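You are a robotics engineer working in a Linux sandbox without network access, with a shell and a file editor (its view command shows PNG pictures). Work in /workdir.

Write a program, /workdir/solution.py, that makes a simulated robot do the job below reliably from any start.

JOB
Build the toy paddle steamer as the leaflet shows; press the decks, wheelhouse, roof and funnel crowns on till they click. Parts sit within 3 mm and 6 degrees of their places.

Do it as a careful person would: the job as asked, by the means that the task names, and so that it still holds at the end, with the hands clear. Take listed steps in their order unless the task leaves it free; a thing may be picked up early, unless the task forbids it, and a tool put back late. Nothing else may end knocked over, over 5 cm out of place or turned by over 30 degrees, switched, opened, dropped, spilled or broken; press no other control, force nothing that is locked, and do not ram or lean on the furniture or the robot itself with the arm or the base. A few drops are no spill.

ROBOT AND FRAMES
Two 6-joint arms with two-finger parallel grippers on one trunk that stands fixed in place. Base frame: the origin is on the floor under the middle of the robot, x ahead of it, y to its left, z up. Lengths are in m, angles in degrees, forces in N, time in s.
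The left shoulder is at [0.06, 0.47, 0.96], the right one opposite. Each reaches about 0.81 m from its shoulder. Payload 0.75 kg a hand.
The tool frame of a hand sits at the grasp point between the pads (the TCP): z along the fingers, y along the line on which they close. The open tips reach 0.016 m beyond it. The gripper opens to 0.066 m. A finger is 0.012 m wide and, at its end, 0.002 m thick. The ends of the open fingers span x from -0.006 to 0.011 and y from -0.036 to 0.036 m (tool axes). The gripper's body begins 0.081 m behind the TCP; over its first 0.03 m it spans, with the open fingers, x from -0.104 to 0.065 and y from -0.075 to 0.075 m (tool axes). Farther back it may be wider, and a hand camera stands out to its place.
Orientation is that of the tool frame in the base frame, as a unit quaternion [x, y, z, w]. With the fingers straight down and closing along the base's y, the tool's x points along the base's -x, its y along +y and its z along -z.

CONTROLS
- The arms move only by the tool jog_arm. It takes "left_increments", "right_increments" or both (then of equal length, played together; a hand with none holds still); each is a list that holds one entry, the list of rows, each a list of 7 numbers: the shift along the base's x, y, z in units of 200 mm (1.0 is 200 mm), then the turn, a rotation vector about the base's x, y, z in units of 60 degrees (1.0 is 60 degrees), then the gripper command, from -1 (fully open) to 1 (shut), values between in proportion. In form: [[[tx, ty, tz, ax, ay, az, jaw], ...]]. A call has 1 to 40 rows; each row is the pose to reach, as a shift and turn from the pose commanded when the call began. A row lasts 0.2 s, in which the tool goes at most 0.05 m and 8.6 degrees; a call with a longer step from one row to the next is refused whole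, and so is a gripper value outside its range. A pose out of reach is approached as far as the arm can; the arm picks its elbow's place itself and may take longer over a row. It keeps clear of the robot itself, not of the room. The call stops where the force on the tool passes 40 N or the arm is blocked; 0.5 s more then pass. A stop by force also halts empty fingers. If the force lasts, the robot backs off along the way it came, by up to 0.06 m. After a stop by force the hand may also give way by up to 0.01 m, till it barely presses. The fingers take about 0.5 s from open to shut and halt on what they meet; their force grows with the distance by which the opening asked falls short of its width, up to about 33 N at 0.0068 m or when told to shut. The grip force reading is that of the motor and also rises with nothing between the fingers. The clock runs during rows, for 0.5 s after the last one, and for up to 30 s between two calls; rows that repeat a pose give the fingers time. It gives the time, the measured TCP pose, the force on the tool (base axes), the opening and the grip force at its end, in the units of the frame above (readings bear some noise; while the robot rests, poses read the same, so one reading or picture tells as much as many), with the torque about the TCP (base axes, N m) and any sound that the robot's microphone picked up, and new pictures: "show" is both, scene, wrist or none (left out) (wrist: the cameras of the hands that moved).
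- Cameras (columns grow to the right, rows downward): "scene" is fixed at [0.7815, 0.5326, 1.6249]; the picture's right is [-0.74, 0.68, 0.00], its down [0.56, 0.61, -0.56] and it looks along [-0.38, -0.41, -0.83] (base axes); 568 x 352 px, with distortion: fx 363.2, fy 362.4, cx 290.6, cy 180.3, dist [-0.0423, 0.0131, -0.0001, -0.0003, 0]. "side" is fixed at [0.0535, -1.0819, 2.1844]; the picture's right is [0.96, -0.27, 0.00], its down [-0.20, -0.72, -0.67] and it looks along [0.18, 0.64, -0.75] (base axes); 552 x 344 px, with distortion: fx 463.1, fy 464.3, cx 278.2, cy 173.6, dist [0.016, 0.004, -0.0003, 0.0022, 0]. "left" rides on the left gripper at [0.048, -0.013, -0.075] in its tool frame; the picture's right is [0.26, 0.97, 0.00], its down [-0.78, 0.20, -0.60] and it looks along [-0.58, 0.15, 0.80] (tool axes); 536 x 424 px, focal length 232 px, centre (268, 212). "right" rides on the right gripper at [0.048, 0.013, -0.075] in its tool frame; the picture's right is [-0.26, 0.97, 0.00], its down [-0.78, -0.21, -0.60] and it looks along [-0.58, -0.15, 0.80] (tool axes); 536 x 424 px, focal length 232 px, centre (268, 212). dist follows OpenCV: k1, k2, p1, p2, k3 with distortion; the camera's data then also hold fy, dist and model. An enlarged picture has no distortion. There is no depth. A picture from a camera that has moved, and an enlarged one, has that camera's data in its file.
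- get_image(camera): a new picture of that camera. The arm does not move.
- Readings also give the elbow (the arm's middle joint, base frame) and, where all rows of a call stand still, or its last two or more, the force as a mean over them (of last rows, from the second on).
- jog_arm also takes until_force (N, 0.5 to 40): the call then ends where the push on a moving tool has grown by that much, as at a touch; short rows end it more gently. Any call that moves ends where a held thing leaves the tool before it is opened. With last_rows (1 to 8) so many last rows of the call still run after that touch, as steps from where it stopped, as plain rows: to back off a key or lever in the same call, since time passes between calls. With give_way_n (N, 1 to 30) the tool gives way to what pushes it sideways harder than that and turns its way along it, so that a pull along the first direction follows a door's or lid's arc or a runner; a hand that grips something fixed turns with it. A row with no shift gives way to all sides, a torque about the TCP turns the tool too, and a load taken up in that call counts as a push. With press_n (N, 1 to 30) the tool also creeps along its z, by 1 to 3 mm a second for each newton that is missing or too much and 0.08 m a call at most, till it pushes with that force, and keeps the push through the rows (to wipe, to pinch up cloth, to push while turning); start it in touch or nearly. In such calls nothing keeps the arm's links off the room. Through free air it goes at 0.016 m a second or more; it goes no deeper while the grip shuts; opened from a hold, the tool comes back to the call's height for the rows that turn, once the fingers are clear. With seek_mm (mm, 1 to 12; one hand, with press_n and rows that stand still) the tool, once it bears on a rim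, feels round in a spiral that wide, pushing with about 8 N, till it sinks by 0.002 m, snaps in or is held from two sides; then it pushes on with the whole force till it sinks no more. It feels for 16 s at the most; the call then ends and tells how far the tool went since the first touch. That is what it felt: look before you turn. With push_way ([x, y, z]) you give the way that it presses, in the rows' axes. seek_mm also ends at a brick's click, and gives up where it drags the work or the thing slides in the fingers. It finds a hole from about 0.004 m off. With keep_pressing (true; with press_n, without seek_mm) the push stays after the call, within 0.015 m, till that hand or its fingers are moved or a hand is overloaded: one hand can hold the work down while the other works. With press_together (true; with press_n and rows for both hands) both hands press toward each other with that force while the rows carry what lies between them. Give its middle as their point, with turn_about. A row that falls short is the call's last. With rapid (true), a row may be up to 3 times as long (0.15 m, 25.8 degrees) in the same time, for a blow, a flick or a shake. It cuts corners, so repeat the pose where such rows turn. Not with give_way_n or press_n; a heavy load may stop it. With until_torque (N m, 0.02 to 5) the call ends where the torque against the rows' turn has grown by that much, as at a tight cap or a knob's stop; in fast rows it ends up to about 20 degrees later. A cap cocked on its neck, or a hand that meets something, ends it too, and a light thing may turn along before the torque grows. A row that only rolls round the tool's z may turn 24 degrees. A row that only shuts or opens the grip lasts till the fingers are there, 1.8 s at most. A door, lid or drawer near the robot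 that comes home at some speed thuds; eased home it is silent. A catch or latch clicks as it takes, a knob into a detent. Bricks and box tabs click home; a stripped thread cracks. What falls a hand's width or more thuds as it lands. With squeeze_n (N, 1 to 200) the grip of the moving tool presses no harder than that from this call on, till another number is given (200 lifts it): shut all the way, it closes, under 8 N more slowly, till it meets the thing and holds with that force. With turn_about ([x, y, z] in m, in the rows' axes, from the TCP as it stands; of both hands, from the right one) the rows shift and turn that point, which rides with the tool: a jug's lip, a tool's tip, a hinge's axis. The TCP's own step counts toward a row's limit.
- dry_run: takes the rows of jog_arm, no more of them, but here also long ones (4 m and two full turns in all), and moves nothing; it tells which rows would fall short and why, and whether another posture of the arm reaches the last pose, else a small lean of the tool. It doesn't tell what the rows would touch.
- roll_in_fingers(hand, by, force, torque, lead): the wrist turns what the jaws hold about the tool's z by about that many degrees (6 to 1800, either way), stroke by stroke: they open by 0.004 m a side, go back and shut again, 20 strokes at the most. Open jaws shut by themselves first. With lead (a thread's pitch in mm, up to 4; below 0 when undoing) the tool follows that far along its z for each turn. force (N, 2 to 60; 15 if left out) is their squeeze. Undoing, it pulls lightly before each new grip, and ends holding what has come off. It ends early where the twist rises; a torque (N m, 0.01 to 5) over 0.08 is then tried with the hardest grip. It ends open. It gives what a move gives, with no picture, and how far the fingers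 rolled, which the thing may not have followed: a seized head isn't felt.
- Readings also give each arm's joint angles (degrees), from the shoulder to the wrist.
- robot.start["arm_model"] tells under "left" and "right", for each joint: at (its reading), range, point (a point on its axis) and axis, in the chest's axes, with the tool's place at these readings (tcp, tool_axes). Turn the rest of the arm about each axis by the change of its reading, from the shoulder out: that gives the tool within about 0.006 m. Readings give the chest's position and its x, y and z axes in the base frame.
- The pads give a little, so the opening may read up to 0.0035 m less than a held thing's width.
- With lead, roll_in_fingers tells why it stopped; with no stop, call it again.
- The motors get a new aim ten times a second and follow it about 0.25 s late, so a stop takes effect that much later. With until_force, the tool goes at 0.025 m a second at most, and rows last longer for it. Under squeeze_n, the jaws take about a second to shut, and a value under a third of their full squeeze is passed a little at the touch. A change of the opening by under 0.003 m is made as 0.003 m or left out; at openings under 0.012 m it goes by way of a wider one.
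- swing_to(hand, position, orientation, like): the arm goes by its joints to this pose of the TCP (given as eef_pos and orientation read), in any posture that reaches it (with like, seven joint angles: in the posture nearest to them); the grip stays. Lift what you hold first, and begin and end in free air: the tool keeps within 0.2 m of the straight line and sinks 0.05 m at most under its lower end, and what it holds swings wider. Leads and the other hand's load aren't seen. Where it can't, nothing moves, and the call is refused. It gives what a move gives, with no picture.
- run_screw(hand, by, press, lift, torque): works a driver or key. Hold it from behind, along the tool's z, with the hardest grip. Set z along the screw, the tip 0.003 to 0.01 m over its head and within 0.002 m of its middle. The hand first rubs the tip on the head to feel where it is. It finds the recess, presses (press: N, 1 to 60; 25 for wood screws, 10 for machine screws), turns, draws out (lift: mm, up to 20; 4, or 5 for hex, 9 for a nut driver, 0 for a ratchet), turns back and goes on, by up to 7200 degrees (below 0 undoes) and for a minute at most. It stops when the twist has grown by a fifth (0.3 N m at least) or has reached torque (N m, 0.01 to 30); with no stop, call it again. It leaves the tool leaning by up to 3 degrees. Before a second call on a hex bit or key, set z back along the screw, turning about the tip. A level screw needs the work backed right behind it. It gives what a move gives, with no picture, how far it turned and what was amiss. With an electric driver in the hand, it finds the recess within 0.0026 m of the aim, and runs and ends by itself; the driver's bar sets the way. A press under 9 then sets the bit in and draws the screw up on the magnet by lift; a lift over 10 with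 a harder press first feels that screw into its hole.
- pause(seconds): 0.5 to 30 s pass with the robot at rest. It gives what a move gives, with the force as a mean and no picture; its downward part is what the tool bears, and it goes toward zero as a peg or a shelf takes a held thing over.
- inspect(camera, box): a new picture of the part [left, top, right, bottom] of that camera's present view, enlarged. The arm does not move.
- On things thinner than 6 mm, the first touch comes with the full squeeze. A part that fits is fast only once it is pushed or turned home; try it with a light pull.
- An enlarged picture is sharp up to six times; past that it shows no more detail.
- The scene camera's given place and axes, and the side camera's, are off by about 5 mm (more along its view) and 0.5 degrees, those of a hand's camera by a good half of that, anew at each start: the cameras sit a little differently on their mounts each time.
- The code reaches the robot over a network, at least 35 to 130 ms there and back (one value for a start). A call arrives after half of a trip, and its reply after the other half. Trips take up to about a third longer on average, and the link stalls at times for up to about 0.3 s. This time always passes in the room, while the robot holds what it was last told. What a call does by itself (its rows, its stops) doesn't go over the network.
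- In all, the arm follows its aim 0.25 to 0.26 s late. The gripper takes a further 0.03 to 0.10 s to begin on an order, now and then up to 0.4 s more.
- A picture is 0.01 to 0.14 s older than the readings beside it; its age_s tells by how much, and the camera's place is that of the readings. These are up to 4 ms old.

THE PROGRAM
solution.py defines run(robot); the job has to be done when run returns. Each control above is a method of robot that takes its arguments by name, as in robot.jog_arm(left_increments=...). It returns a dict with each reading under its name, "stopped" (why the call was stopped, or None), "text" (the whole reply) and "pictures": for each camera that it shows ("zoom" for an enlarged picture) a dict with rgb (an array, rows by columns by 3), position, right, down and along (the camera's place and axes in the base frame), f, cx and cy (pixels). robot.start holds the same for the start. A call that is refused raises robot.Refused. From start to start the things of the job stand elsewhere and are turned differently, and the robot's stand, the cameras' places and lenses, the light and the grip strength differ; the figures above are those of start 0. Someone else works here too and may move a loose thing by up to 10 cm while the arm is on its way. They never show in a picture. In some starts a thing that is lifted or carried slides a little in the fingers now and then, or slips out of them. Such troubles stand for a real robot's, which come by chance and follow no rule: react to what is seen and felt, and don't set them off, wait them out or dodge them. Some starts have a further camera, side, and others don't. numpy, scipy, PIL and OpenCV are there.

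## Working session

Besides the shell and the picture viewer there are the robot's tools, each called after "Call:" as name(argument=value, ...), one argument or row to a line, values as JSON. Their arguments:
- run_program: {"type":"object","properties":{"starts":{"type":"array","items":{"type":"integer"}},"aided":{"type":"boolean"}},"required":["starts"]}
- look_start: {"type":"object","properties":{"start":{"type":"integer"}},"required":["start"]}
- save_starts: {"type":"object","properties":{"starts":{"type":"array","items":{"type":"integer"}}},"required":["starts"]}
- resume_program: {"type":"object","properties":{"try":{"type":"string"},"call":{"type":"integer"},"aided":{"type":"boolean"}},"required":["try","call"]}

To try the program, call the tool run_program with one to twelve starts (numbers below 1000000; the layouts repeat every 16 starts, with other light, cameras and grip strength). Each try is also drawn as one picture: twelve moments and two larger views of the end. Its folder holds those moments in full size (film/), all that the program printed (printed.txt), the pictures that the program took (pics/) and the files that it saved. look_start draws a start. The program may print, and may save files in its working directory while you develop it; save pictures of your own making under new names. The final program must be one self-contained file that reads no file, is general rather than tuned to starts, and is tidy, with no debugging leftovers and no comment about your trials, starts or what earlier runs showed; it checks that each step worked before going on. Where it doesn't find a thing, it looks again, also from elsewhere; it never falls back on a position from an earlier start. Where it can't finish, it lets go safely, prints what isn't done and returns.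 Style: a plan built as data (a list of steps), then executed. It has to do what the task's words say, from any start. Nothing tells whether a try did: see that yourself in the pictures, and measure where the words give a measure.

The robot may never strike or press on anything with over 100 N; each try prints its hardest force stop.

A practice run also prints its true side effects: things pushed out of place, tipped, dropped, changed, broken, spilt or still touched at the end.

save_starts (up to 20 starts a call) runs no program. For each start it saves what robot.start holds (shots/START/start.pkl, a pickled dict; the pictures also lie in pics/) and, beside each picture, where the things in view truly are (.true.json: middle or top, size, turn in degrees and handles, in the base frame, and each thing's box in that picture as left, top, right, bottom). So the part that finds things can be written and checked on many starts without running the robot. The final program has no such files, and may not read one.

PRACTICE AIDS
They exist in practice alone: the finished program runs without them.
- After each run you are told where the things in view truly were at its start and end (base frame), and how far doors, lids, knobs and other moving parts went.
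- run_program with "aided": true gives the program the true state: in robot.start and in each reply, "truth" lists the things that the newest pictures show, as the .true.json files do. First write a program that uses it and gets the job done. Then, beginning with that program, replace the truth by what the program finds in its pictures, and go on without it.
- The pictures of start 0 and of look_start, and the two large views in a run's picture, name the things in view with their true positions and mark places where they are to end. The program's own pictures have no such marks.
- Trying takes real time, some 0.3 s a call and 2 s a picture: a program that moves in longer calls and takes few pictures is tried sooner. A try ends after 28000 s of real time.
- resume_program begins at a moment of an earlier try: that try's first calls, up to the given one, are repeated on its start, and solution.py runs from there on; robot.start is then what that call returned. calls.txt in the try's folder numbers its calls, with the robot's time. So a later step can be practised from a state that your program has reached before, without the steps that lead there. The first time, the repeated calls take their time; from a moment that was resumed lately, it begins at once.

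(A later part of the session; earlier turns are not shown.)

```bash
cd /workdir && cat src/h_plan.py src/i_look.py
```

```text
from g2_search import *


# ---------------------------------------------------------------- keeping clear of things

CLEARANCES = np.array([0, 1, 2, 3, 5, 8]) * MM
CROWDING = np.array([np.inf, 12, 5, 2.5, 1, 0.4, 0])    # the cost of keeping none, one, ... of them
STAND_SLOPE, STAND_HEIGHT = 2.0, 0.28


class Relief:
    """The height of the table, the leaflet stands and some things, on a grid of millimetres."""

    def __init__(self, placed, ground, floor):
        self.ground, self.corner = ground, ground.GRID[0, 0, :2]
        behind = cv2.resize(ground.behind, None, fx=ground.CELL / MM, fy=ground.CELL / MM)
        heights = np.minimum(STAND_SLOPE * (behind - 3 * MM).clip(0), STAND_HEIGHT) + np.float32(floor)
        self.layers = [heights]
        for shape, pose in placed:
            cells = self.cells(carry(pose, shape.corners))
            (x0, y0), (x1, y1) = np.min(cells, 1), np.max(cells, 1) + 1
            beneath = np.mgrid[x0:x1, y0:y1].reshape(2, -1).T * MM + self.corner
            eye = carry(pose, shape.middle) + 100 * Z
            rays = unit(np.insert(beneath, 2, floor, 1) - eye)
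            top = eye[2] + cast([(shape, shifted(pose, -eye))], rays)[0] * rays[:, 2]
            heights[x0:x1, y0:y1] = np.maximum(heights[x0:x1, y0:y1], top.reshape(x1 - x0, y1 - y0))
        for step in np.diff(CLEARANCES):
            disc = cv2.getStructuringElement(cv2.MORPH_ELLIPSE, (2 * round(step / MM) + 1,) * 2)
            self.layers.append(cv2.dilate(self.layers[-1], disc) + np.float32(step / 2))

    def cells(self, points):
        return tuple(np.clip((points[..., axis] - self.corner[axis]) / MM + 0.5, 0, size - 1).astype(int)
                     for axis, size in enumerate(self.layers[0].shape))

    def headroom(self, points, layer=-1):
        """How far each set of points could sink before it touches a layer."""
        return (points[..., 2] - self.layers[layer][self.cells(points)]).min(-1)

    def crowding(self, poses, gap):
        """The cost of the clearance that the hand keeps at each of these poses."""
        fingers, body = carry_all(poses, finger_points(round(gap / MM))), carry_all(poses, HAND_BODY)
        cells = np.ravel_multi_index(self.cells(fingers), self.layers[0].shape)
        cost = CROWDING[sum((fingers[..., 2] > layer.take(cells)).all(-1) for layer in self.layers)]
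        overhang = self.ground.behind[self.ground.cells(body[..., ::5, :])].max(-1)
        return np.where(self.headroom(body) > 0, cost + overhang / 0.04, np.inf)


@functools.cache
def finger_points(gap):
    """Points on the fingers, in the tool's frame, when they are this many millimetres apart."""
    points = []
    for solid in finger_pair(gap).solids:
        first, last = solid.body.outlines[[0, -1]]
        for share in (0, 0.05, 0.12, 0.2, 0.3, 0.42, 0.56, 0.7, 0.85) if solid.exact else (0, 0.3, 0.6):
            outline = (first + share * (last - first)) * (1 if solid.exact else (1.3, 1, 1))
            count = 2 if solid.exact and share < 0.25 else 4
            points += [outline + k / count * (np.roll(outline, 1, 0) - outline) for k in range(count)]
    return np.concatenate(points)


def box_points(x0, x1, half_y, z0, z1):
    """Points on the sides and the front of a box in the tool's frame (mm)."""
    grid = np.mgrid[x0:x1:1j * ((x1 - x0) // 18 + 2), -half_y:half_y:1j * (half_y // 9 + 2), z0:z1:1j * ((z0 - z1) // 22 + 2)]
    shell = np.ones(grid.shape[1:], bool)
    shell[1:-1, 1:-1, 1:] = False
    return grid[:, shell].T * MM


HAND_BODY = np.concatenate([box_points(-28, 28, 77, -79, -112), box_points(36, 70, 34, -64, -112),
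                            box_points(-106, -36, 32, -84, -140), box_points(-40, 45, 40, -125, -215)])


@functools.cache
def skin_points(shape):
    """Points all over the convex skin of a shape."""
    hull = ConvexHull(shape.corners)
    shares = np.random.default_rng(0).dirichlet([0.6] * 3, 300)
    points = np.r_[shape.corners, (shares @ hull.points[hull.simplices]).reshape(-1, 3)]
    return points[np.unique(points // (7 * MM), axis=0, return_index=True)[1]]


# ---------------------------------------------------------------- choosing grasps

LOWEST = np.array([-120, -70, -55, -165, 19, -165]) * DEG
HIGHEST = np.array([120, 66, 80, 165, 118, 165]) * DEG
TRUNK_ROOM = 0.195                                          # how far ahead of the shoulders a hand clears the trunk
OPENINGS = ((16 * MM, 0), (10 * MM, 0.4), (6 * MM, 2))      # how much wider than a part to open, and the cost


@dataclass
class Grasps:
    poses: np.ndarray       # of the tool in the part's frame, by grasp and by look-alike turn of the part
    widths: np.ndarray
    costs: np.ndarray       # by grasp and by opening


@functools.cache
def grasps_of(kind):
    """All the ways in which the hand can hold a part without touching the rest of it."""
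    def grazes(pose, gap, shifts):
        return any(kind.shape.contains(carry(pose, finger_points(round(gap)) + shift * MM)) for shift in shifts)

    poses, widths, costs = [], [], []
    pitches = Rotation.from_rotvec(np.outer(np.arange(0, 360, 5), Y * DEG)).as_matrix()
    for point, heading, width, cost in kind.pinches:
        if heading == 'up':
            bases = [turn(X * 90 * DEG), turn(-X * 90 * DEG)]
        else:
            headings = np.arange(0, 360, 15) if heading is None else np.array([heading, heading + 180])
            bases = [turn(Z * (angle - 90) * DEG) for angle in headings[:max(1, len(headings) // kind.symmetry)]]
        rotations = (np.array(bases)[:, None] @ pitches).reshape(-1, 3, 3)
        for pose in frame(np.array(point) * MM - rotations @ PINCH, rotations):
            row = []
            for spare, extra in OPENINGS[::-1]:
                if grazes(pose, min(width + spare / MM, WIDEST / MM), (Z / 2, 2 * X, -2 * X, 2 * Y, -2 * Y)):
                    break
                row.insert(0, cost + extra)
            if row and not grazes(pose, width + 1.5, (X, -X)) and not kind.shape.contains(carry(pose, HAND_BODY)):
                poses.append(kind.turns @ pose)
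                widths.append(width * MM)
                costs.append([np.inf] * (len(OPENINGS) - len(row)) + row)
    return Grasps(np.array(poses), np.array(widths), np.array(costs))


def strain(arm, poses):
    """How awkward these tool poses, and those a little above them, are for the arm; inf if out of reach."""
    result, downward = np.full(poses.shape[:-2], np.inf), poses[..., 2, 2] < -0.5
    poses = poses[downward]
    sight = unit(poses[:, :3, :3] @ (PINCH - arm.camera.base[:3, 3]))
    total = (np.arccos(np.minimum(-poses[:, 2, 2], 1)) / (22 * DEG)) ** 2 + 5 * np.maximum(-sight[:, 2] - 0.85, 0)
    ahead = (poses[:, :3, 3] - 0.085 * poses[:, :3, 2] - arm.shoulder.pose[:3, 3])[:, 0]
    total += np.exp(np.minimum((TRUNK_ROOM - ahead) / (6 * MM), 9))
    for lift in (0, 50):
        angles = arm.angles_for(at(z=lift) @ poses)
        spare = np.minimum(angles - LOWEST, HIGHEST - angles).min(-1)
        total += np.where(spare > 0, np.exp(-abs(spare) / (8 * DEG)), np.inf)
    result[downward] = total
    return result


@dataclass
class Holds:
    """For each grasp of a part at one pose: its cost, its best look-alike, the tool's pose and the gap."""
    costs: np.ndarray
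    twins: np.ndarray
    tools: np.ndarray
    gaps: np.ndarray


def holds(arm, relief, grasps, pose, skews=(0,)):
    """Rate the grasps of a part at a pose; the closing fingers may have to turn it by one of `skews`."""
    count, pinch = len(grasps.poses), frame(PINCH)
    square = pose @ grasps.poses @ pinch
    poses = np.concatenate([frame(square[..., :3, 3], turn(Z * skew * DEG) @ square[..., :3, :3]) for skew in skews], 1)
    poses = poses @ inverse(pinch)
    strains = strain(arm, poses) + np.repeat(np.abs(skews) / 2, square.shape[1])
    costs, gaps = np.full(strains.shape, np.inf), np.zeros(strains.shape)
    for width, (opening, (spare, _)) in itertools.product(set(grasps.widths), enumerate(OPENINGS)):
        least = strains + np.where(grasps.widths == width, grasps.costs[:, opening], np.inf)[:, None]
        for column in np.argsort(least, 1).T:
            rows = np.flatnonzero(least[np.arange(count), column] + 0.2 < costs.min(1))
            if not len(rows):
                break
            chosen, gap = (rows, column[rows]), min(width + spare, WIDEST)
            total = least[chosen] + relief.crowding(poses[chosen], gap)
            gaps[chosen] = np.where(total < costs[chosen], gap, gaps[chosen])
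            costs[chosen] = np.minimum(total, costs[chosen])
    best = np.arange(count), costs.argmin(1)
    return Holds(costs[best], best[1] % square.shape[1], poses[best], gaps[best])


# ---------------------------------------------------------------- choosing places and routes

HANDLING = 5    # the cost of one more pick and place


def stretch(arm, points, axes=None):
    """A quick guess at the strain of working at these points, the hand leaning only along `axes` if given."""
    offset = (points - SHOULDERS[arm.side])[..., :2]
    way, least = unit(offset) if axes is None else axes[..., :2], np.inf
    for tilt in range(-50, 51, 10):
        wrist = length(offset - 0.215 * math.sin(tilt * DEG) * way)
        least = np.minimum(least, (tilt / 22) ** 2 + np.exp(np.maximum(wrist - 0.565, 0.25 - wrist) / 0.015))
    return least


def places(kind, ups, ground, floor, taken):
    """Poses at which a part could rest on the table, by attitude and spot, and the room around each."""
    rotations = attitudes(kind, ups)
    spots = ground.GRID[::4, ::4][ground.depth[::4, ::4] > 30 * MM]
    heights = floor - (kind.shape.corners @ rotations[:, 2].T).min(0)
    poses = frame(spots + heights[:, None, None] * Z, rotations[:, None])
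    room = np.minimum(ndimage.distance_transform_edt(~ground.under(taken)) * ground.CELL, ground.depth)
    outline = skin_points(kind.shape)
    outline = outline[::1 + len(outline) // 150]
    return poses, np.array([room[ground.cells(carry_all(row, outline))].min(-1) for row in poses])


def resting_places(bench, thing, ups, taken):
    """A choice of free places on the table that suit either arm or both, and what each costs."""
    poses, room = places(thing.kind, ups, bench.ground, bench.floor, taken)
    costs = np.where(room > 8 * MM, 8 * np.exp(-room.clip(0) / 0.022), np.inf)
    costs += 3 * length(poses[..., :3, 3] - thing.pose[:3, 3]) + 5 * np.exp(-bench.ground.inland(poses[..., 3]) / 0.03)
    costs += np.where(abs(poses[..., 2, 2]) > 0.9, {MAST: np.inf, PILLAR: 2 * HANDLING}.get(thing.kind, 0), 0)
    left, right = (stretch(arm, poses[0, :, :3, 3]) for arm in bench.arms)
    chosen = {pair for guess in (2 * left, left + right, (left + right) / 3, 2 * right)
              for pair in enumerate((costs + guess).argmin(1))}
    return {Step('table', thing.kind, 'table', inverse(bench.table.pose) @ poses[pair], 0): costs[pair]
            for pair in sorted(chosen) if costs[pair] < np.inf}


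def berth_gap(sites, thing):
    """How much room, beyond what the hand needs, a loose part has beside a hull at each of these sites."""
    outline = thing.corners[ConvexHull(thing.corners[:, :2]).vertices]
    local = (np.r_[outline, (outline + np.roll(outline, 1, 0)) / 2] - sites[..., None, :3, 3]) @ sites[..., :3, :3]
    gap = length(np.stack([local[..., 0] - local[..., 0].clip(-125 * MM, 102 * MM), local[..., 1]], -1)).min(-1) - 36 * MM
    built = itertools.takewhile(lambda step: step.kind is not thing.kind, PLAN)
    return gap - 14 * MM - 0.25 * max((BERTHS[step.name][2, 3] for step in built), default=0)


def building_site(bench, hull):
    """Where the hull should stand for the arms to reach all seats with the least handling."""
    loose = [thing for thing in bench.things if thing.kind not in (HULL, RACK)]
    sites, room = places(HULL, (HULL.up,), bench.ground, bench.floor,
                         [thing.corners for thing in bench.things if thing.kind is RACK])
    costs = np.r_[0, HANDLING + 8 * np.exp(-room[room > 15 * MM] / 0.022)]
    sites = np.r_[[hull.pose], sites[room > 15 * MM]]
    costs += (np.arccos(np.clip(sites[:, :3, 0] @ hull.pose[:3, 0], -1, 1)) / (70 * DEG)) ** 2
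    for kind in {step.kind for step in PLAN}:
        for thing, step in zip((thing for thing in loose if thing.kind is kind), (step for step in PLAN if step.kind is kind)):
            berths, square = sites @ BERTHS[step.name], kind in (MOTOR, BALLAST, MAIN_DECK, WHEEL, SALOON)
            fetch = np.array([[stretch(arm, thing.middle)] for arm in bench.arms])
            bring = np.array([stretch(arm, berths[:, :3, 3], sites[:, :3, 0] if square else None) for arm in bench.arms])
            passed = 2 * (fetch.min() + bring.min(0)) + HANDLING * {MAST: 20, PILLAR: 4, MAIN_DECK: 6}.get(kind, 2)
            gap = berth_gap(sites, thing)
            direct = 2 * np.maximum(fetch, bring).min(0) + HANDLING * 2 * np.exp(-gap.clip(0) / 0.012)
            costs += np.where(gap > 0, np.minimum(direct, passed), passed)
    bench.site_costs = costs  # DEV
    return sites[costs.argmin()]


@dataclass
class Leg:
    """One pick and place."""
    arm: Arm
    thing: Thing
    step: Step              # where it leads
    carrier: Node           # what is to bear the part there
    cost: float             # of the whole route
    width: float
    reach: np.ndarray       # the tool's pose in the part's frame before the fingers close
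    grasp: np.ndarray       # and after
    twin: np.ndarray        # the look-alike turn of the part that is to match the seat
    gaps: tuple             # how wide to open when taking it and when leaving it
    nudge: tuple = (0, 0)   # how far beside the seat to aim (mm)

    def source(self, height):
        """The tool's pose this far (mm) above where it takes the part."""
        return at(z=height) @ self.thing.pose @ self.reach

    def target(self, height):
        """The tool's pose that has the held part this far (mm) above its seat."""
        return self.carrier.pose @ at(*self.nudge, height) @ self.step.seat @ inverse(self.thing.local @ self.twin)

    @property
    def miss(self):
        """How far the part is from its seat (mm)."""
        middle = self.thing.shape.middle
        return (carry(inverse(self.carrier.pose) @ self.thing.pose @ self.twin, middle) - carry(self.step.seat, middle)) / MM

    @property
    def engaged(self):
        return length(self.miss[:2]) < 3 and abs(self.miss[2]) < self.step.depth - 2.2


def first_leg(bench, relief, thing, stops):
    """The start of the cheapest way to bring a part to a final stop, or None.

    A stop is (its step, its pose, its cost, whether it is final).
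    """
    steps, poses, extras, finals = zip((None, thing.pose, 0, False), *stops)
    grasps = grasps_of(thing.kind)
    skews = (0,) if thing.kind.symmetry == ROUND and thing.upright else (0, 5, -5, 10, -10, 16, -16, 22, -22)
    rated = [[holds(arm, relief, grasps, pose, (0,) if index else skews) for index, pose in enumerate(poses)]
             for arm in bench.arms]
    costs = np.array([[hold.costs for hold in row] for row in rated]) * (1 + np.c_[[final and step.depth > 0 for step, final in zip(steps, finals)]])
    costs += bench.whim * bench.random.exponential(size=(2, 1, costs.shape[2]))
    legs = np.array([(costs[:, [start]] + costs).min((0, 2)) for start in range(len(poses))]) + HANDLING + extras
    totals, following, _ = csgraph.dijkstra(legs.T, indices=np.flatnonzero(finals), min_only=True, return_predecessors=True)
    if totals[0] == np.inf:
        return None
    stop = following[0]
    side, row = np.unravel_index((costs[:, 0] + costs[:, stop]).argmin(), costs[:, 0].shape)
    start, end = rated[side][0], rated[side][stop]
    grasp, last = (grasps.poses[row, hold.twins[row]] for hold in (start, end))
    return Leg(bench.arms[side], thing, steps[stop], bench.fitted[steps[stop].onto], totals[0], grasps.widths[row],
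               inverse(thing.pose) @ start.tools[row], grasp, grasp @ inverse(last), (start.gaps[row], end.gaps[row]))
from h_plan import *


# ---------------------------------------------------------------- getting about and taking stock

# Places to look from with the left hand (x, y, lean); the right hand has their mirror images.
STATIONS = [(0.27, 0.36, 0), (0.27, 0.20, 0), (0.30, 0.04, 0), (0.44, 0.06, 15),
            (0.52, 0.20, 10), (0.50, 0.36, 0), (0.36, 0.50, 0), (0.38, 0.28, 0)]
LOOKING_HEIGHT = 0.96
PARKING = (0.3, 0.4, 1.0)
WRIST = -Z * LINKS[5, 0]
SWAY = 12 * MM * np.array([X, -X, Y, -Y])
LEDGES = (0, 4, 12, 18, 28, 36, 45, 62, 69)     # heights at which a fallen part may lie (mm)


def stance(arm, x, y, z, lean=0):
    """A pose with the fingers about downward, mirrored for the right arm."""
    side = np.sign(SHOULDERS[arm.side][1])
    return frame((x, side * y, z), turn(-Z * side * 15 * DEG) @ turn(Y * (180 - lean) * DEG))


class Lookout(Bench):
    """A bench whose arms move clear of things and look for them."""

    def __init__(self, robot):
        super().__init__(robot)
        self.fitted = {'table': self.table}
        self.parked = set()
        self.random = np.random.default_rng(0)

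    def of_kind(self, kind):
        return [thing for thing in self.things if thing.kind is kind]

    @property
    def loose(self):
        return [thing for thing in self.things if thing.kind not in (HULL, RACK) and thing not in self.fitted.values()]

    @property
    def missing(self):
        return [kind for kind in dict.fromkeys(KIT) if len(self.of_kind(kind)) < KIT.count(kind)]

    def relief(self, without=None):
        return Relief([(thing.shape, thing.pose) for thing in self.things if thing is not without], self.ground, self.floor)

    def route(self, arm, goal):
        """Joint angles that lead up, across and down to the goal, or to the nearest safe place above it."""
        start, end = arm.pose_at(arm.angles), arm.angles_for(goal)
        if np.isnan(end).any():
            raise Mishap('a place is out of reach')
        rotations = np.array([arm.pose_at(angles)[:3, :3] for angles in np.linspace(arm.angles, end, 60)])
        poses = frame(np.linspace(carry(start, WRIST), carry(goal, WRIST), 60) - rotations @ WRIST, rotations)
        if self.ground:
            points = [HAND_BODY, finger_points(round(max(arm.gap, arm.opening) / MM))]
            points += [carry(arm.load.local, skin_points(arm.load.shape))] if arm.load else []
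            relief, points = self.relief(arm.load), carry_all(poses, np.concatenate(points))
            need = poses[:, 2, 3] + 12 * MM - np.min([relief.headroom(points + sway) for sway in SWAY], 0)
            need = np.minimum(np.maximum.accumulate(need), np.maximum.accumulate(need[::-1])[::-1])
            poses[:, 2, 3] = np.maximum(poses[:, 2, 3], ndimage.maximum_filter1d(need, 9))
        wrists = carry_all(poses, WRIST[None])[:, 0] - arm.shoulder.pose[:3, 3]
        poses = shifted(poses, -unit(wrists) * (length(wrists)[:, None] - 0.598).clip(0))
        return arm.angles_for(np.r_[shifted(start, np.linspace(0 * Z, poses[0, :3, 3] - start[:3, 3], 8)), poses])

    def park(self, arm):
        if arm not in self.parked:
            arm.follow(self.route(arm, stance(arm, *PARKING)))
            self.parked.add(arm)

    def travel(self, arm, goal):
        self.park(self.arms[arm is self.arms[0]])
        self.parked.discard(arm)
        arm.follow(self.route(arm, goal))

    def panorama(self, arm, pose):
        """A wide view from this pose, sharpened where it shows things far away."""
        self.travel(arm, pose)
        whole = self.robot.get_image(camera=arm.side)['pictures'][arm.side]
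        tiles = [(box, self.robot.inspect(camera=arm.side, box=box)['pictures']['zoom'])
                 for box in ([20, 0, 288, 212], [248, 0, 516, 212])]
        view = View(sharpened(whole, tiles), self.wood.setdefault(arm, wood_colour(whole)), arm)
        self.measure_fingers(view)
        return view

    def find_rack(self, views):
        """The rack is as wooden as the table, so it is found from the mast and the ring on it."""
        for mast, ring in zip(self.of_kind(MAST), self.of_kind(RING)):
            x, y = ring.local[:2, 3] - mast.local[:2, 3]
            rack = Thing(RACK, self.table, at(*mast.local[:2, 3] / MM, yaw=math.atan2(y, x) / DEG), spread(3, 3, 0.1, 0.05, 0.05, 2))
            self.things.append(rack)
            for view in views:
                self.measure(view, rack)
            self.fitted['rack'] = rack

    def find_boat(self, views):
        """Find the hull with all that is fitted to it so far."""
        known = self.fitted.get('hull')
        clues = [Clues(view, Kind('boat', known.whole, 'red') if known else HULL, self.things) for view in views]
        found = [pair for clue in clues for pair in search([clue], self.ground, self.floor, (HULL.up,), (0,))[:1]]
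        for _, pose in sorted(found, key=lambda pair: -pair[0])[:5]:
            if adopt(self, clues, pose, spread(15, 15, 0.1, 0.05, 0.05, 5), GOOD_FIT):
                if known:
                    known.put(self.table, self.things.pop().local, spread(1.5, 1.5, 0.1, 0.05, 0.05, 1))
                    self.things += [known] + known.riders
                return

    def find_parts(self, kind, views, ups, lifts, tilt):
        """Look in the views for the missing parts of a kind, resting within `tilt` degrees of these ways up."""
        clues = [Clues(view, kind, self.things) for view in views]
        for merit, pose in search(clues, self.ground, self.floor, ups, lifts, tilt):
            if kind in self.missing and merit > 0.15:
                adopt(self, clues, pose, spread(4, 4, 0.1 + tilt / 4, tilt, tilt, max(tilt, 5)), max(GOOD_FIT, 0.9 - merit))

    def review(self, views):
        """Forget the loose things that are not where they were, and find what is missing."""
        for thing in self.loose:
            near = [view for view in views if length(view.camera[:3, 3] - thing.middle) < 0.4]
            qualities = [quality for view in near if (quality := self.measure(view, thing)) is not None]
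            if len(qualities) > 1 and max(qualities) < GOOD_FIT:
                self.note('GONE', thing.kind.name, qualities)  # DEV
                self.things.remove(thing)
        for kind in self.missing:
            if kind is HULL:
                self.find_boat(views)
            elif kind is RACK:
                self.find_rack(views)
            else:
                self.find_parts(kind, views, (kind.up,), kind.lifts, 12 if kind is WHEEL else 3 if any(kind.lifts) else 0.05)
        for lifts, tilt in (((0,), 1), (LEDGES, 12)):
            for kind in self.missing:
                if kind not in (HULL, RACK):
                    self.find_parts(kind, views, kind.rests, lifts, tilt)

    def take_stock(self):
        """Look over the whole table with both hands and find the kit."""
        views = [self.panorama(arm, stance(arm, x, y, LOOKING_HEIGHT, lean)) for arm in self.arms[::-1] for x, y, lean in STATIONS]
        self.ground = Ground(views, self.things, self.floor)
        self.find_boat(views)
        self.ground = Ground(views, self.things, self.floor)
        self.review(views)
        self.ground = Ground(views, self.things, self.floor)
        self.note('stock', [kind.name for kind in self.missing], self.floor)  # DEV
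        if self.missing:
            self.hunt(np.array([0.45, 0.3, 0]))

    def hunt(self, near):
        """Look from new places, first from close around a point, until nothing is missing."""
        views, (dx, dy) = [], self.random.uniform(-0.025, 0.025, 2)
        for arm in sorted(self.arms, key=lambda arm: stretch(arm, near)):
            arm.gap, y = WIDEST, near[1] * np.sign(SHOULDERS[arm.side][1])
            close = np.array([[stance(arm, near[0] + ahead + dx / 2, y + aside + dy, self.floor + 0.13, lean) for lean in (0, 15, 30)]
                              for ahead, aside in ((0, 0.07), (-0.05, 0), (0, -0.07))])
            close = [poses[strains.argmin()] for poses, strains in zip(close, strain(arm, close)) if strains.min() < 9]
            far = [stance(arm, x + dx, y + dy, LOOKING_HEIGHT - 0.02, lean) for x, y, lean in STATIONS]
            far = [pose for pose in far if not np.isnan(arm.angles_for(pose)).any()]
            far.sort(key=lambda pose: length((pose[:3, 3] + 0.05 * X - near)[:2]))
            for group in (close + far[:2], far[2:]):
                views += [self.panorama(arm, pose) for pose in group]
                self.review(views)
                self.note('hunt', [kind.name for kind in self.missing])  # DEV
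                if not self.missing:
                    return
```

```bash
cd /workdir && cat src/f_arm.py src/g_bench.py; cat x2.py dry.py ed.py sm.sh lg.sh
```

```text
from e_belief import *


# ---------------------------------------------------------------- driving an arm

STIFFNESS = np.array([43, 265, 227, 78, 37, 10.4])              # of the joints, N m per radian
PLAY = np.array([0.27, 0.74, 0.39, 0.05, 0.08, 0.26]) * DEG     # how far a joint trails its command
JITTER = np.array([0.06, 0.14, 0.18, 0.13, 0.2, 0.3]) * DEG     # and how much that scatters
PINCH = np.array([3.1, 0, 15.5]) * MM                           # where the fingertips hold, in the tool
WIDEST = 66 * MM
STEADY = dict(give_way_n=30)                                    # the arm tracks small steps best this way


@functools.cache
def finger_pair(gap):
    """The fingers in the tool's frame, this many millimetres apart."""
    tip = (17.2, -1.9, 8.2, 0.06, 1.66), (-40, -21.9, 19.3, 5.5, 27.2)
    root = (-39.9, -22, 23, 5.5, 27), (-48, -26, 28, 6.3, 28), (-57, -27, 29, 7, 28), (-82, -21, 22, 7.5, 28)
    return Shape(*[
        Solid('black', Loft([[(x, sign * (y + gap / 2), z) for x, y in ((x0, y0), (x1, y0), (x1, y1), (x0, y1))]
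                             for z, x0, x1, y0, y1 in levels]), exact=levels is tip)
        for levels in (tip, root) for sign in (1, -1)])


def sag(angles):
    """How far its own weight turns each joint from its command."""
    upper = LINKS[1, 0] * math.cos(angles[1]) + LINKS[1, 2] * math.sin(angles[1])
    fore = LINKS[2, 0] * math.cos(angles[1] + angles[2])
    torque = -2.5 * forward(angles)[1][2] + (0, 15 * upper + 4.5 * fore, 4.5 * fore, 0, 0, 0)
    return torque / STIFFNESS


class Mishap(Exception):
    """Something did not go as planned; the step may be tried again."""


class Arm:
    def __init__(self, robot, belief, side):
        self.robot, self.side = robot, side
        self.shoulder = Node(belief, None, frame(SHOULDERS[side]), spread(7, 4, 4, 0.4, 0.4, 0))
        self.linkage = Linkage(belief, self.shoulder)
        self.tool = Node(belief, self.linkage, at(), spread(0, 0, 0, 0, 0, 0))
        self.read(robot.start)
        mount = inverse(self.reading) @ camera_pose(robot.start['pictures'][side])
        self.camera = Node(belief, self.tool, mount, spread(2.5, 2.5, 3, 0.2, 0.2, 0.2))
        self.mountings = []
        self.command = self.angles - sag(self.angles)
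        self.gap = WIDEST
        self.load = None
        self.clicked = False

    def read(self, reply):
        self.reply, self.opening = reply, reply[f'{self.side}_opening']
        self.touching = reply[f'{self.side}_contact_force'][2] > 6.5
        self.locate(frame(reply[f'{self.side}_eef_pos'], Rotation.from_quat(reply[f'{self.side}_orientation']).as_matrix()))

    def read_picture(self, picture):
        """The arm may have settled since its last reading; a picture's camera pose tells where."""
        self.mountings.append(twist_between(self.camera.base, inverse(self.reading) @ camera_pose(picture)))
        self.locate(camera_pose(picture) @ inverse(nudged(self.camera.base, np.median(self.mountings, 0))))

    def locate(self, reading):
        self.reading, self.angles = reading, joints_for(shifted(reading, -SHOULDERS[self.side]))
        self.suppose(self.angles)

    def suppose(self, angles):
        """Set the arm's model to these joint readings."""
        travel = length(angles - self.linkage.angles)
        if travel:
            self.tool.fade(min(travel / (20 * DEG), 1), spread(0.3, 0.3, 0.3, 0.1, 0.1, 0.1))
            self.tool.loosen(spread(0.1, 0.1, 0.1, 0.04, 0.04, 0.04))
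            self.linkage.angles = angles

    def angles_for(self, poses):
        """The joint readings at which the tool truly has these poses."""
        return joints_for(inverse(self.shoulder.pose) @ poses) - self.linkage.offsets

    def pose_at(self, angles):
        return self.shoulder.pose @ forward(angles + self.linkage.offsets)[0]

    @property
    def fingers(self):
        return finger_pair(round(self.opening / MM * 2) / 2)

    def send(self, commands, **options):
        """Command the joints through these angles, one row each."""
        steps = []
        for before, after in zip([self.command] + commands, commands):
            twist = twist_between(forward(before)[0], forward(after)[0])
            count = 1 + int(max(length(twist[:3]) / (46 * MM), length(twist[3:]) / (8 * DEG)))
            steps += list(np.linspace(before, after, count + 1)[1:])
        for first in range(0, len(steps), 40):
            origin, rows = forward(self.command)[0], []
            for self.command in steps[first:first + 40]:
                twist = twist_between(origin, forward(self.command)[0])
                rows.append([*twist[:3] / 0.2, *twist[3:] / (60 * DEG), 1 - 2 * self.gap / WIDEST])
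            self.read(self.robot.jog_arm(**{f'{self.side}_increments': [np.array(rows).tolist()]}, **options))
            self.clicked |= any(word in str(self.reply.get('heard')) for word in ('snap', 'click'))
            if self.reply['stopped']:
                self.command = self.angles - sag(self.angles) / 2
                raise Mishap(self.reply['stopped'])

    def follow(self, path, speed=0.16, free=True, **options):
        """Take the joints along a path of angles, allowing for their sag and play.

        Where a move through free air ends tells how far the supposed command has drifted.
        """
        path = np.array([self.angles, *path])
        if np.isnan(path).any():
            raise Mishap('a place is out of reach')
        poses = [forward(angles)[0] for angles in path]
        twists = np.array([twist_between(*pair) for pair in zip(poses, poses[1:])])
        rows = np.r_[0, np.cumsum(np.maximum(length(twists[:, :3]) / (0.2 * speed), length(twists[:, 3:]) / (6 * DEG)))]
        count = math.ceil(rows[-1] + 0.5)
        times = np.minimum(np.arange(1, count + 1) / (count - 0.5), 1) * rows[-1]
        commands, before = [], self.angles
        lean = np.clip((self.command - self.angles + sag(self.angles)) / PLAY, -0.99, 0.99)
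        for angles in np.stack([np.interp(times, rows, column) for column in path.T], 1):
            moving = abs(angles - before) > JITTER / 2
            lean, before = np.where(moving, np.sign(angles - before), lean), np.where(moving, angles, before)
            commands.append(angles - sag(angles) + lean * PLAY)
        self.send(commands + commands[-1:], **options)
        if free:
            lead = self.command - self.angles + sag(self.angles)
            expected = np.where(abs(lean) == 1, lean * PLAY, lead.clip(-PLAY, PLAY))
            self.command = self.command - (lead - expected) * (0.8 if count > 4 else 0.5)

    def slide(self, pose, speed=0.1, free=True):
        """Take the tool straight to a pose."""
        start = self.pose_at(self.angles)
        twist = twist_between(start, pose @ inverse(self.tool.local))
        count = 1 + int(length(twist[:3]) / (8 * MM))
        self.follow([self.angles_for(nudged(start, twist * (k + 1) / count)) for k in range(count)],
                    speed, free, **STEADY)

    def grip(self, gap, **options):
        self.gap = gap
        self.send([self.command], **STEADY, **options)

    def press(self, force):
        """Bear down at the fingertips with this force; the robot may cut it short."""
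        rates = in_axes(self.shoulder.pose[:3, :3]) @ self.linkage.solved()[1]
        torque = -force * (lever(self.tool.pose[:3, :3] @ PINCH) @ rates)[2]
        goal = self.angles - sag(self.angles) + torque / STIFFNESS
        with contextlib.suppress(Mishap):
            self.send(list(np.linspace(self.command, goal, 4)[1:]))
from f_arm import *


# ---------------------------------------------------------------- the things on the table

class Thing(Node):
    def __init__(self, kind, parent, base, covariance):
        super().__init__(parent.belief, parent, base, covariance)
        self.kind, self.shape = kind, kind.shape
        self.riders, self.whole = [], kind.shape

    def take_aboard(self, part):
        """From now on be recognised together with a part that was fitted."""
        pose = inverse(self.pose) @ part.pose
        self.riders.append(part)
        self.whole = Shape(*self.whole.solids, *(solid.moved(pose, part.kind is not WHEEL) for solid in part.shape.solids))

    @property
    def corners(self):
        return carry(self.pose, self.shape.corners)

    @property
    def middle(self):
        return carry(self.pose, self.shape.middle)

    @property
    def upright(self):
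        return abs(self.pose[2, 2]) > 0.95


class View(Picture):
    """A picture together with how the arm stood when it was taken."""

    def __init__(self, picture, wood, arm):
        super().__init__(picture, wood)
        arm.read_picture(picture)
        self.arm, self.angles, self.fingers = arm, arm.angles, arm.fingers

    @property
    def camera(self):
        return self.arm.pose_at(self.angles) @ self.arm.camera.local

    def scene(self, things):
        """The things and the fingers as (shape, pose in the camera's frame)."""
        inward = inverse(self.camera)
        return ([(thing.shape, inward @ thing.pose) for thing in things]
                + [(self.fingers, inverse(self.arm.camera.local))])

    def covers(self, things):
        """For each colour, a generous mask of where the things and the fingers have it."""
        masks = {}
        for shape, pose in self.scene(things):
            for solid in shape.solids:
                corners = carry(pose, solid.body.corners)
                if corners[:, 2].min() > 0 or shape is self.fingers:
                    polygon = cv2.convexHull(np.rint(self.project(corners)).astype(np.int32))
                    mask = masks.setdefault(solid.colour, np.zeros(self.size[::-1], np.uint8))
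                    cv2.polylines(cv2.fillConvexPoly(mask, polygon, 1), [polygon], True, 1, 3 + round(self.focal / 150))
        return masks


GOOD_FIT = 0.45


class Bench:
    """The table, the things on it and the two arms, as far as they are known."""

    def __init__(self, robot):
        self.robot, self.belief = robot, Belief()
        self.table = Node(self.belief, None, at(z=740), spread(0, 0, 10, 0, 0, 0))
        self.arms = [Arm(robot, self.belief, side) for side in SHOULDERS]
        self.wood = {}
        self.things = []
        self.ground = None

    def note(self, *words): pass  # DEV
    def noted_fit(self, *words): pass  # DEV
    @property
    def floor(self):
        return self.table.pose[2, 3]

    def photograph(self, arm, points=None):
        """A picture from the arm's camera, enlarged about these points if any are given."""
        box = None
        if points is not None:
            whole = self.robot.start['pictures'][arm.side]
            size = np.array(whole['rgb'].shape[1::-1])
            seen = carry(inverse(arm.camera.pose), points)
            pixels = seen[:, :2] / np.maximum(seen[:, 2:], 0.01) * whole['f'] + (whole['cx'], whole['cy'])
            low, high = np.clip([pixels.min(0), pixels.max(0)], 0, size)
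            half = size / 2 * np.clip(((high - low + 24) / size).max(), 1 / 6, 1)
            middle = np.clip((low + high) / 2, half, size - half)
            if half[0] < 0.45 * size[0]:
                box = [round(value) for value in (*middle - half, *middle + half)]
        if box:
            picture = self.robot.inspect(camera=arm.side, box=box)['pictures']['zoom']
        else:
            picture = self.robot.get_image(camera=arm.side)['pictures'][arm.side]
        return View(picture, self.wood[arm], arm)

    def measure(self, view, thing, slack=None):
        """Refine a thing's pose from a view; tells how well it fits, or None if it is hidden.

        `slack` is the covariance of a jump that the thing may have made.
        """
        def fitted():
            fit = fit_shape(view, thing.whole, *thing.doubt_from(arm.camera), others)
            return fit if fit and len(fit.outline.local) >= 16 else None

        arm, others = view.arm, view.scene(other for other in self.things if other not in [thing] + thing.riders)
        arm.suppose(view.angles)
        fit = fitted()
        if fit and slack is not None:
            covariance = self.belief.covariance.copy()
            thing.loosen(slack)
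            rival = fitted()
            if rival and rival.quality > max(fit.quality + 0.03 + 8 / len(rival.outline.local), GOOD_FIT):
                self.note('JUMP', thing.kind.name, '%.2f>%.2f' % (rival.quality, fit.quality))  # DEV
                fit = rival
            else:
                self.belief.covariance = covariance
        self.noted_fit(view, thing, fit)  # DEV
        if fit and fit.quality > GOOD_FIT:
            self.belief.absorb(arm.camera, thing, fit.pose, fit.information, fit.pull)
        arm.suppose(arm.angles)
        return fit.quality if fit else None

    def measure_fingers(self, view):
        """Find from the fingers' picture how the camera sits on its hand."""
        arm = view.arm
        fit = fit_shape(view, view.fingers, *arm.tool.doubt_from(arm.camera), [])
        if fit and fit.quality > GOOD_FIT:
            self.belief.absorb(arm.camera, arm.tool, fit.pose, fit.information / 3, fit.pull / 3)
"""Logging harness round the real program."""
import os; os.environ['OPENBLAS_NUM_THREADS']='1'
import sys,time,pickle,resource; sys.path[:0]=['/workdir','/workdir/src']
from j_work import *
import j_work,pshapes
from rec import Rec,records
cv2.setNumThreads(1)
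np.set_printoptions(suppress=True,linewidth=200,precision=3)
U=np.repeat([MM,DEG],3)
def tilt(T): return angle_between(T[:3,2],-Z)/DEG
class Logged(Builder):
    def __init__(s,robot):
        s.fits=[]; s.words=[]; s.t0=time.time(); super().__init__(robot)
    def note(s,*a): print(f'[{s.robot.n} {s.robot.t:.0f}s]',*a,file=open('log.txt','a'))
    def noted_fit(s,view,t,fit):
        if fit:
            d=twist_between(t.seen_from(view.arm.camera)[0],fit.pose)/U
            s.fits.append((fit.outline,fit.pose)); s.words.append(f'{t.kind.name} {fit.quality:.2f} d{length(d[:3]):.1f}/{length(d[3:]):.1f}')
    def photograph(s,*a): s.fits=[]; s.words=[]; dump(s,f's/{s.robot.n+1}.pkl'); return super().photograph(*a)
    def looked(s,view):
        os.makedirs('o',exist_ok=True); cv2.imwrite(f'o/{s.robot.n}.jpg',pshapes.draw(view,s.fits)); s.note('  look','; '.join(s.words))
    def state(s,arm,tag,miss):
        r=arm.reply; h=arm.side
        s.note('  '+tag,miss.round(1),'F',r[h+'_contact_force'],{k:v for k,v in r.items() if not k.startswith(('left_','right_','chest','left joints','right joints')) and k not in('t','text','pictures','truth') and v} or '')
    def noted_leg(s,l):
        if hasattr(s.robot,'n'): dump(s,f's/L{s.robot.n}.pkl')
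        T=l.thing.pose@l.reach; E=l.carrier.pose@l.step.seat@inverse(l.twin)@l.grasp
        s.note('LEG',l.thing.kind.name,'->',l.step.name,l.arm.side,'cost %.1f tilt %.0f/%.0f skew %.0f'%(l.cost,tilt(T),tilt(E),length(twist_between(l.reach,l.grasp)[3:])/DEG),'pinch',(carry(l.grasp,PINCH)/MM).round(0),'spare',((np.array(l.gaps)-l.width)/MM).round(),T[:2,3].round(2),E[:2,3].round(2),'real %.0f cpu %.0f rss %d'%(time.time()-s.t0,time.process_time(),resource.getrusage(0).ru_maxrss/1024))
import c_parts
CONST=[k for k in vars(c_parts).values() if isinstance(k,Kind)]+PLAN+list(SHAPES.values())+RACK_SEATS
def dump(b,path):
    class P(pickle.Pickler):
        def persistent_id(s,o):
            if o is b.robot: return 'robot'
            if o is b.ground and o is not None: return 'ground'
            if o is b.fits: return 'list'
            if isinstance(o,(Kind,Step,Shape)): return next((i for i,c in enumerate(CONST) if c is o),None)
    d=os.path.dirname(path); os.makedirs(d,exist_ok=True)
    if getattr(dump,'g',0) is not b.ground: pickle.dump(b.ground,open(d+'/ground.pkl','wb')); dump.g=b.ground
    P(open(path,'wb')).dump(b)
def undump(path,robot):
    class Q(pickle.Unpickler):
        def persistent_load(s,i): return robot if i=='robot' else [] if i=='list' else pickle.load(open(os.path.dirname(path)+'/ground.pkl','rb')) if i=='ground' else CONST[i]
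    return Q(open(path,'rb')).load()
def run(robot): j_work.run(Rec(robot),Logged)
def resume(robot,folder,n):
    r=Rec(robot); r.start=next(records(f'/workdir/runs/{folder}/rec.pkl'))[2]; r.n=n; b=undump(f'/workdir/runs/{folder}/s/L{n}.pkl',r)
    b.take_stock=lambda:None; b.t0=time.time()
    if 'hull' in b.fitted: b.site_hull=lambda:None
    j_work.run(r,lambda r:b)
class Play:
    """Gives back recorded replies."""
    class End(Exception): pass
    def __init__(s,folder): s.it=records(f'/workdir/runs/{folder}/rec.pkl'); s.start=next(s.it)[2]; s.n=0; s.t=0
    def __getattr__(s,name):
        def call(**kw):
            r=next(s.it,None)
            if not r or r[0]!=name: raise Play.End(s.n)
            s.n+=1; s.t=r[2].get('t',s.t); return r[2]
        return call
"""Plan a whole build offline, teleporting the parts."""
from x2 import *
import types,c_parts
from lay import drawlay,BY
from mont import mont
class Dry(Logged):
    def note(s,*a):
        if V: print(*a)
    def pick(s,l): s.L.append(l)
    def place(s,l): l.thing.put(s.fitted[l.step.onto],l.step.seat,SEATED)
def load(n):
    T,g=pickle.load(open(f'/workdir/v/lay{n}.pkl','rb')); b=Dry(types.SimpleNamespace(start=pickle.load(open('/workdir/shots/0/start.pkl','rb')))); b.ground=g; b.L=[]
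    for k,p in T: b.things.append(Thing(BY[k],b.table,p,spread(1,1,0,0,0,1)))
    b.fitted['rack']=b.of_kind(RACK)[0]; return b
V='-v' in sys.argv
if __name__=='__main__':
  for n in [int(a) for a in sys.argv[1:] if a!='-v']:
    b=load(n); bad=[]
    try:
        b.site_hull()
        for st in PLAN:
            try:
                if st.kind not in b.missing or st.kind is PILLAR and 'forward star' not in st.name: b.perform(st)
            except Defeat as e:
                bad.append(st.name); t=[t for t in b.loose if t.kind is st.kind][0]; t.put(b.fitted[st.onto],st.seat,SEATED); b.fitted[st.name]=t
    except Defeat as e: bad.append(str(e))
    print(n,'%.0fs'%(time.time()-b.t0),len(b.L),'legs FAIL' if bad else 'legs',bad or '',' '.join('%s%s:%s%.0f/%.0f'%(l.thing.kind.name.split()[0][:4],'>'*(l.step.name in('table','rack')),l.arm.side[0],l.cost,tilt(l.step.seat@inverse(l.twin)@l.grasp)) for l in b.L if l.cost>12 or l.step.name in('table','rack','hull')),flush=True)
    cv2.imwrite(f'v/dry{n}.png',drawlay(load(n),[(HULL.shape,b.site)]+[(l.thing.shape,l.step.seat) for l in b.L if l.step.name=='table']))
def sub(f,a,b):
    f='/workdir/src/'+f if '/' not in f else f
    s=open(f).read(); assert s.count(a)==1,(f,s.count(a),a); open(f,'w').write(s.replace(a,b,1))
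def between(f,a,z,b):
    f='/workdir/src/'+f if '/' not in f else f
    s=open(f).read(); i=s.index(a); j=s.index(z,i+1) if z else len(s); open(f,'w').write(s[:i]+b+s[j:])
#!/bin/bash
# sm.sh RUN : summary of a run's logs
for d in /workdir/runs/$1*; do echo "== $(basename $d) legs $(grep -c LEG $d/log.txt) mouths $(grep -c mouth $d/log.txt) snaps $(grep -c snap $d/log.txt) $(tail -1 $d/log.txt | cut -c1-90)"; grep -E "MISHAP|stock \['|hunt|GONE|CHECK" $d/log.txt | cut -c1-130 | head -${2:-12}; done
#!/bin/bash
# lg.sh RUN from to [grep -v pattern]
awk -v a=$2 -v b=$3 '{n=substr($1,2)+0; if(n>=a&&n<=b) print}' /workdir/runs/$1*/log.txt | grep -vE "${4:-^$}" | sed -E 's/^\[([0-9]+) [0-9]+s\]/\1/; s/ +/ /g' | cut -c1-150
```

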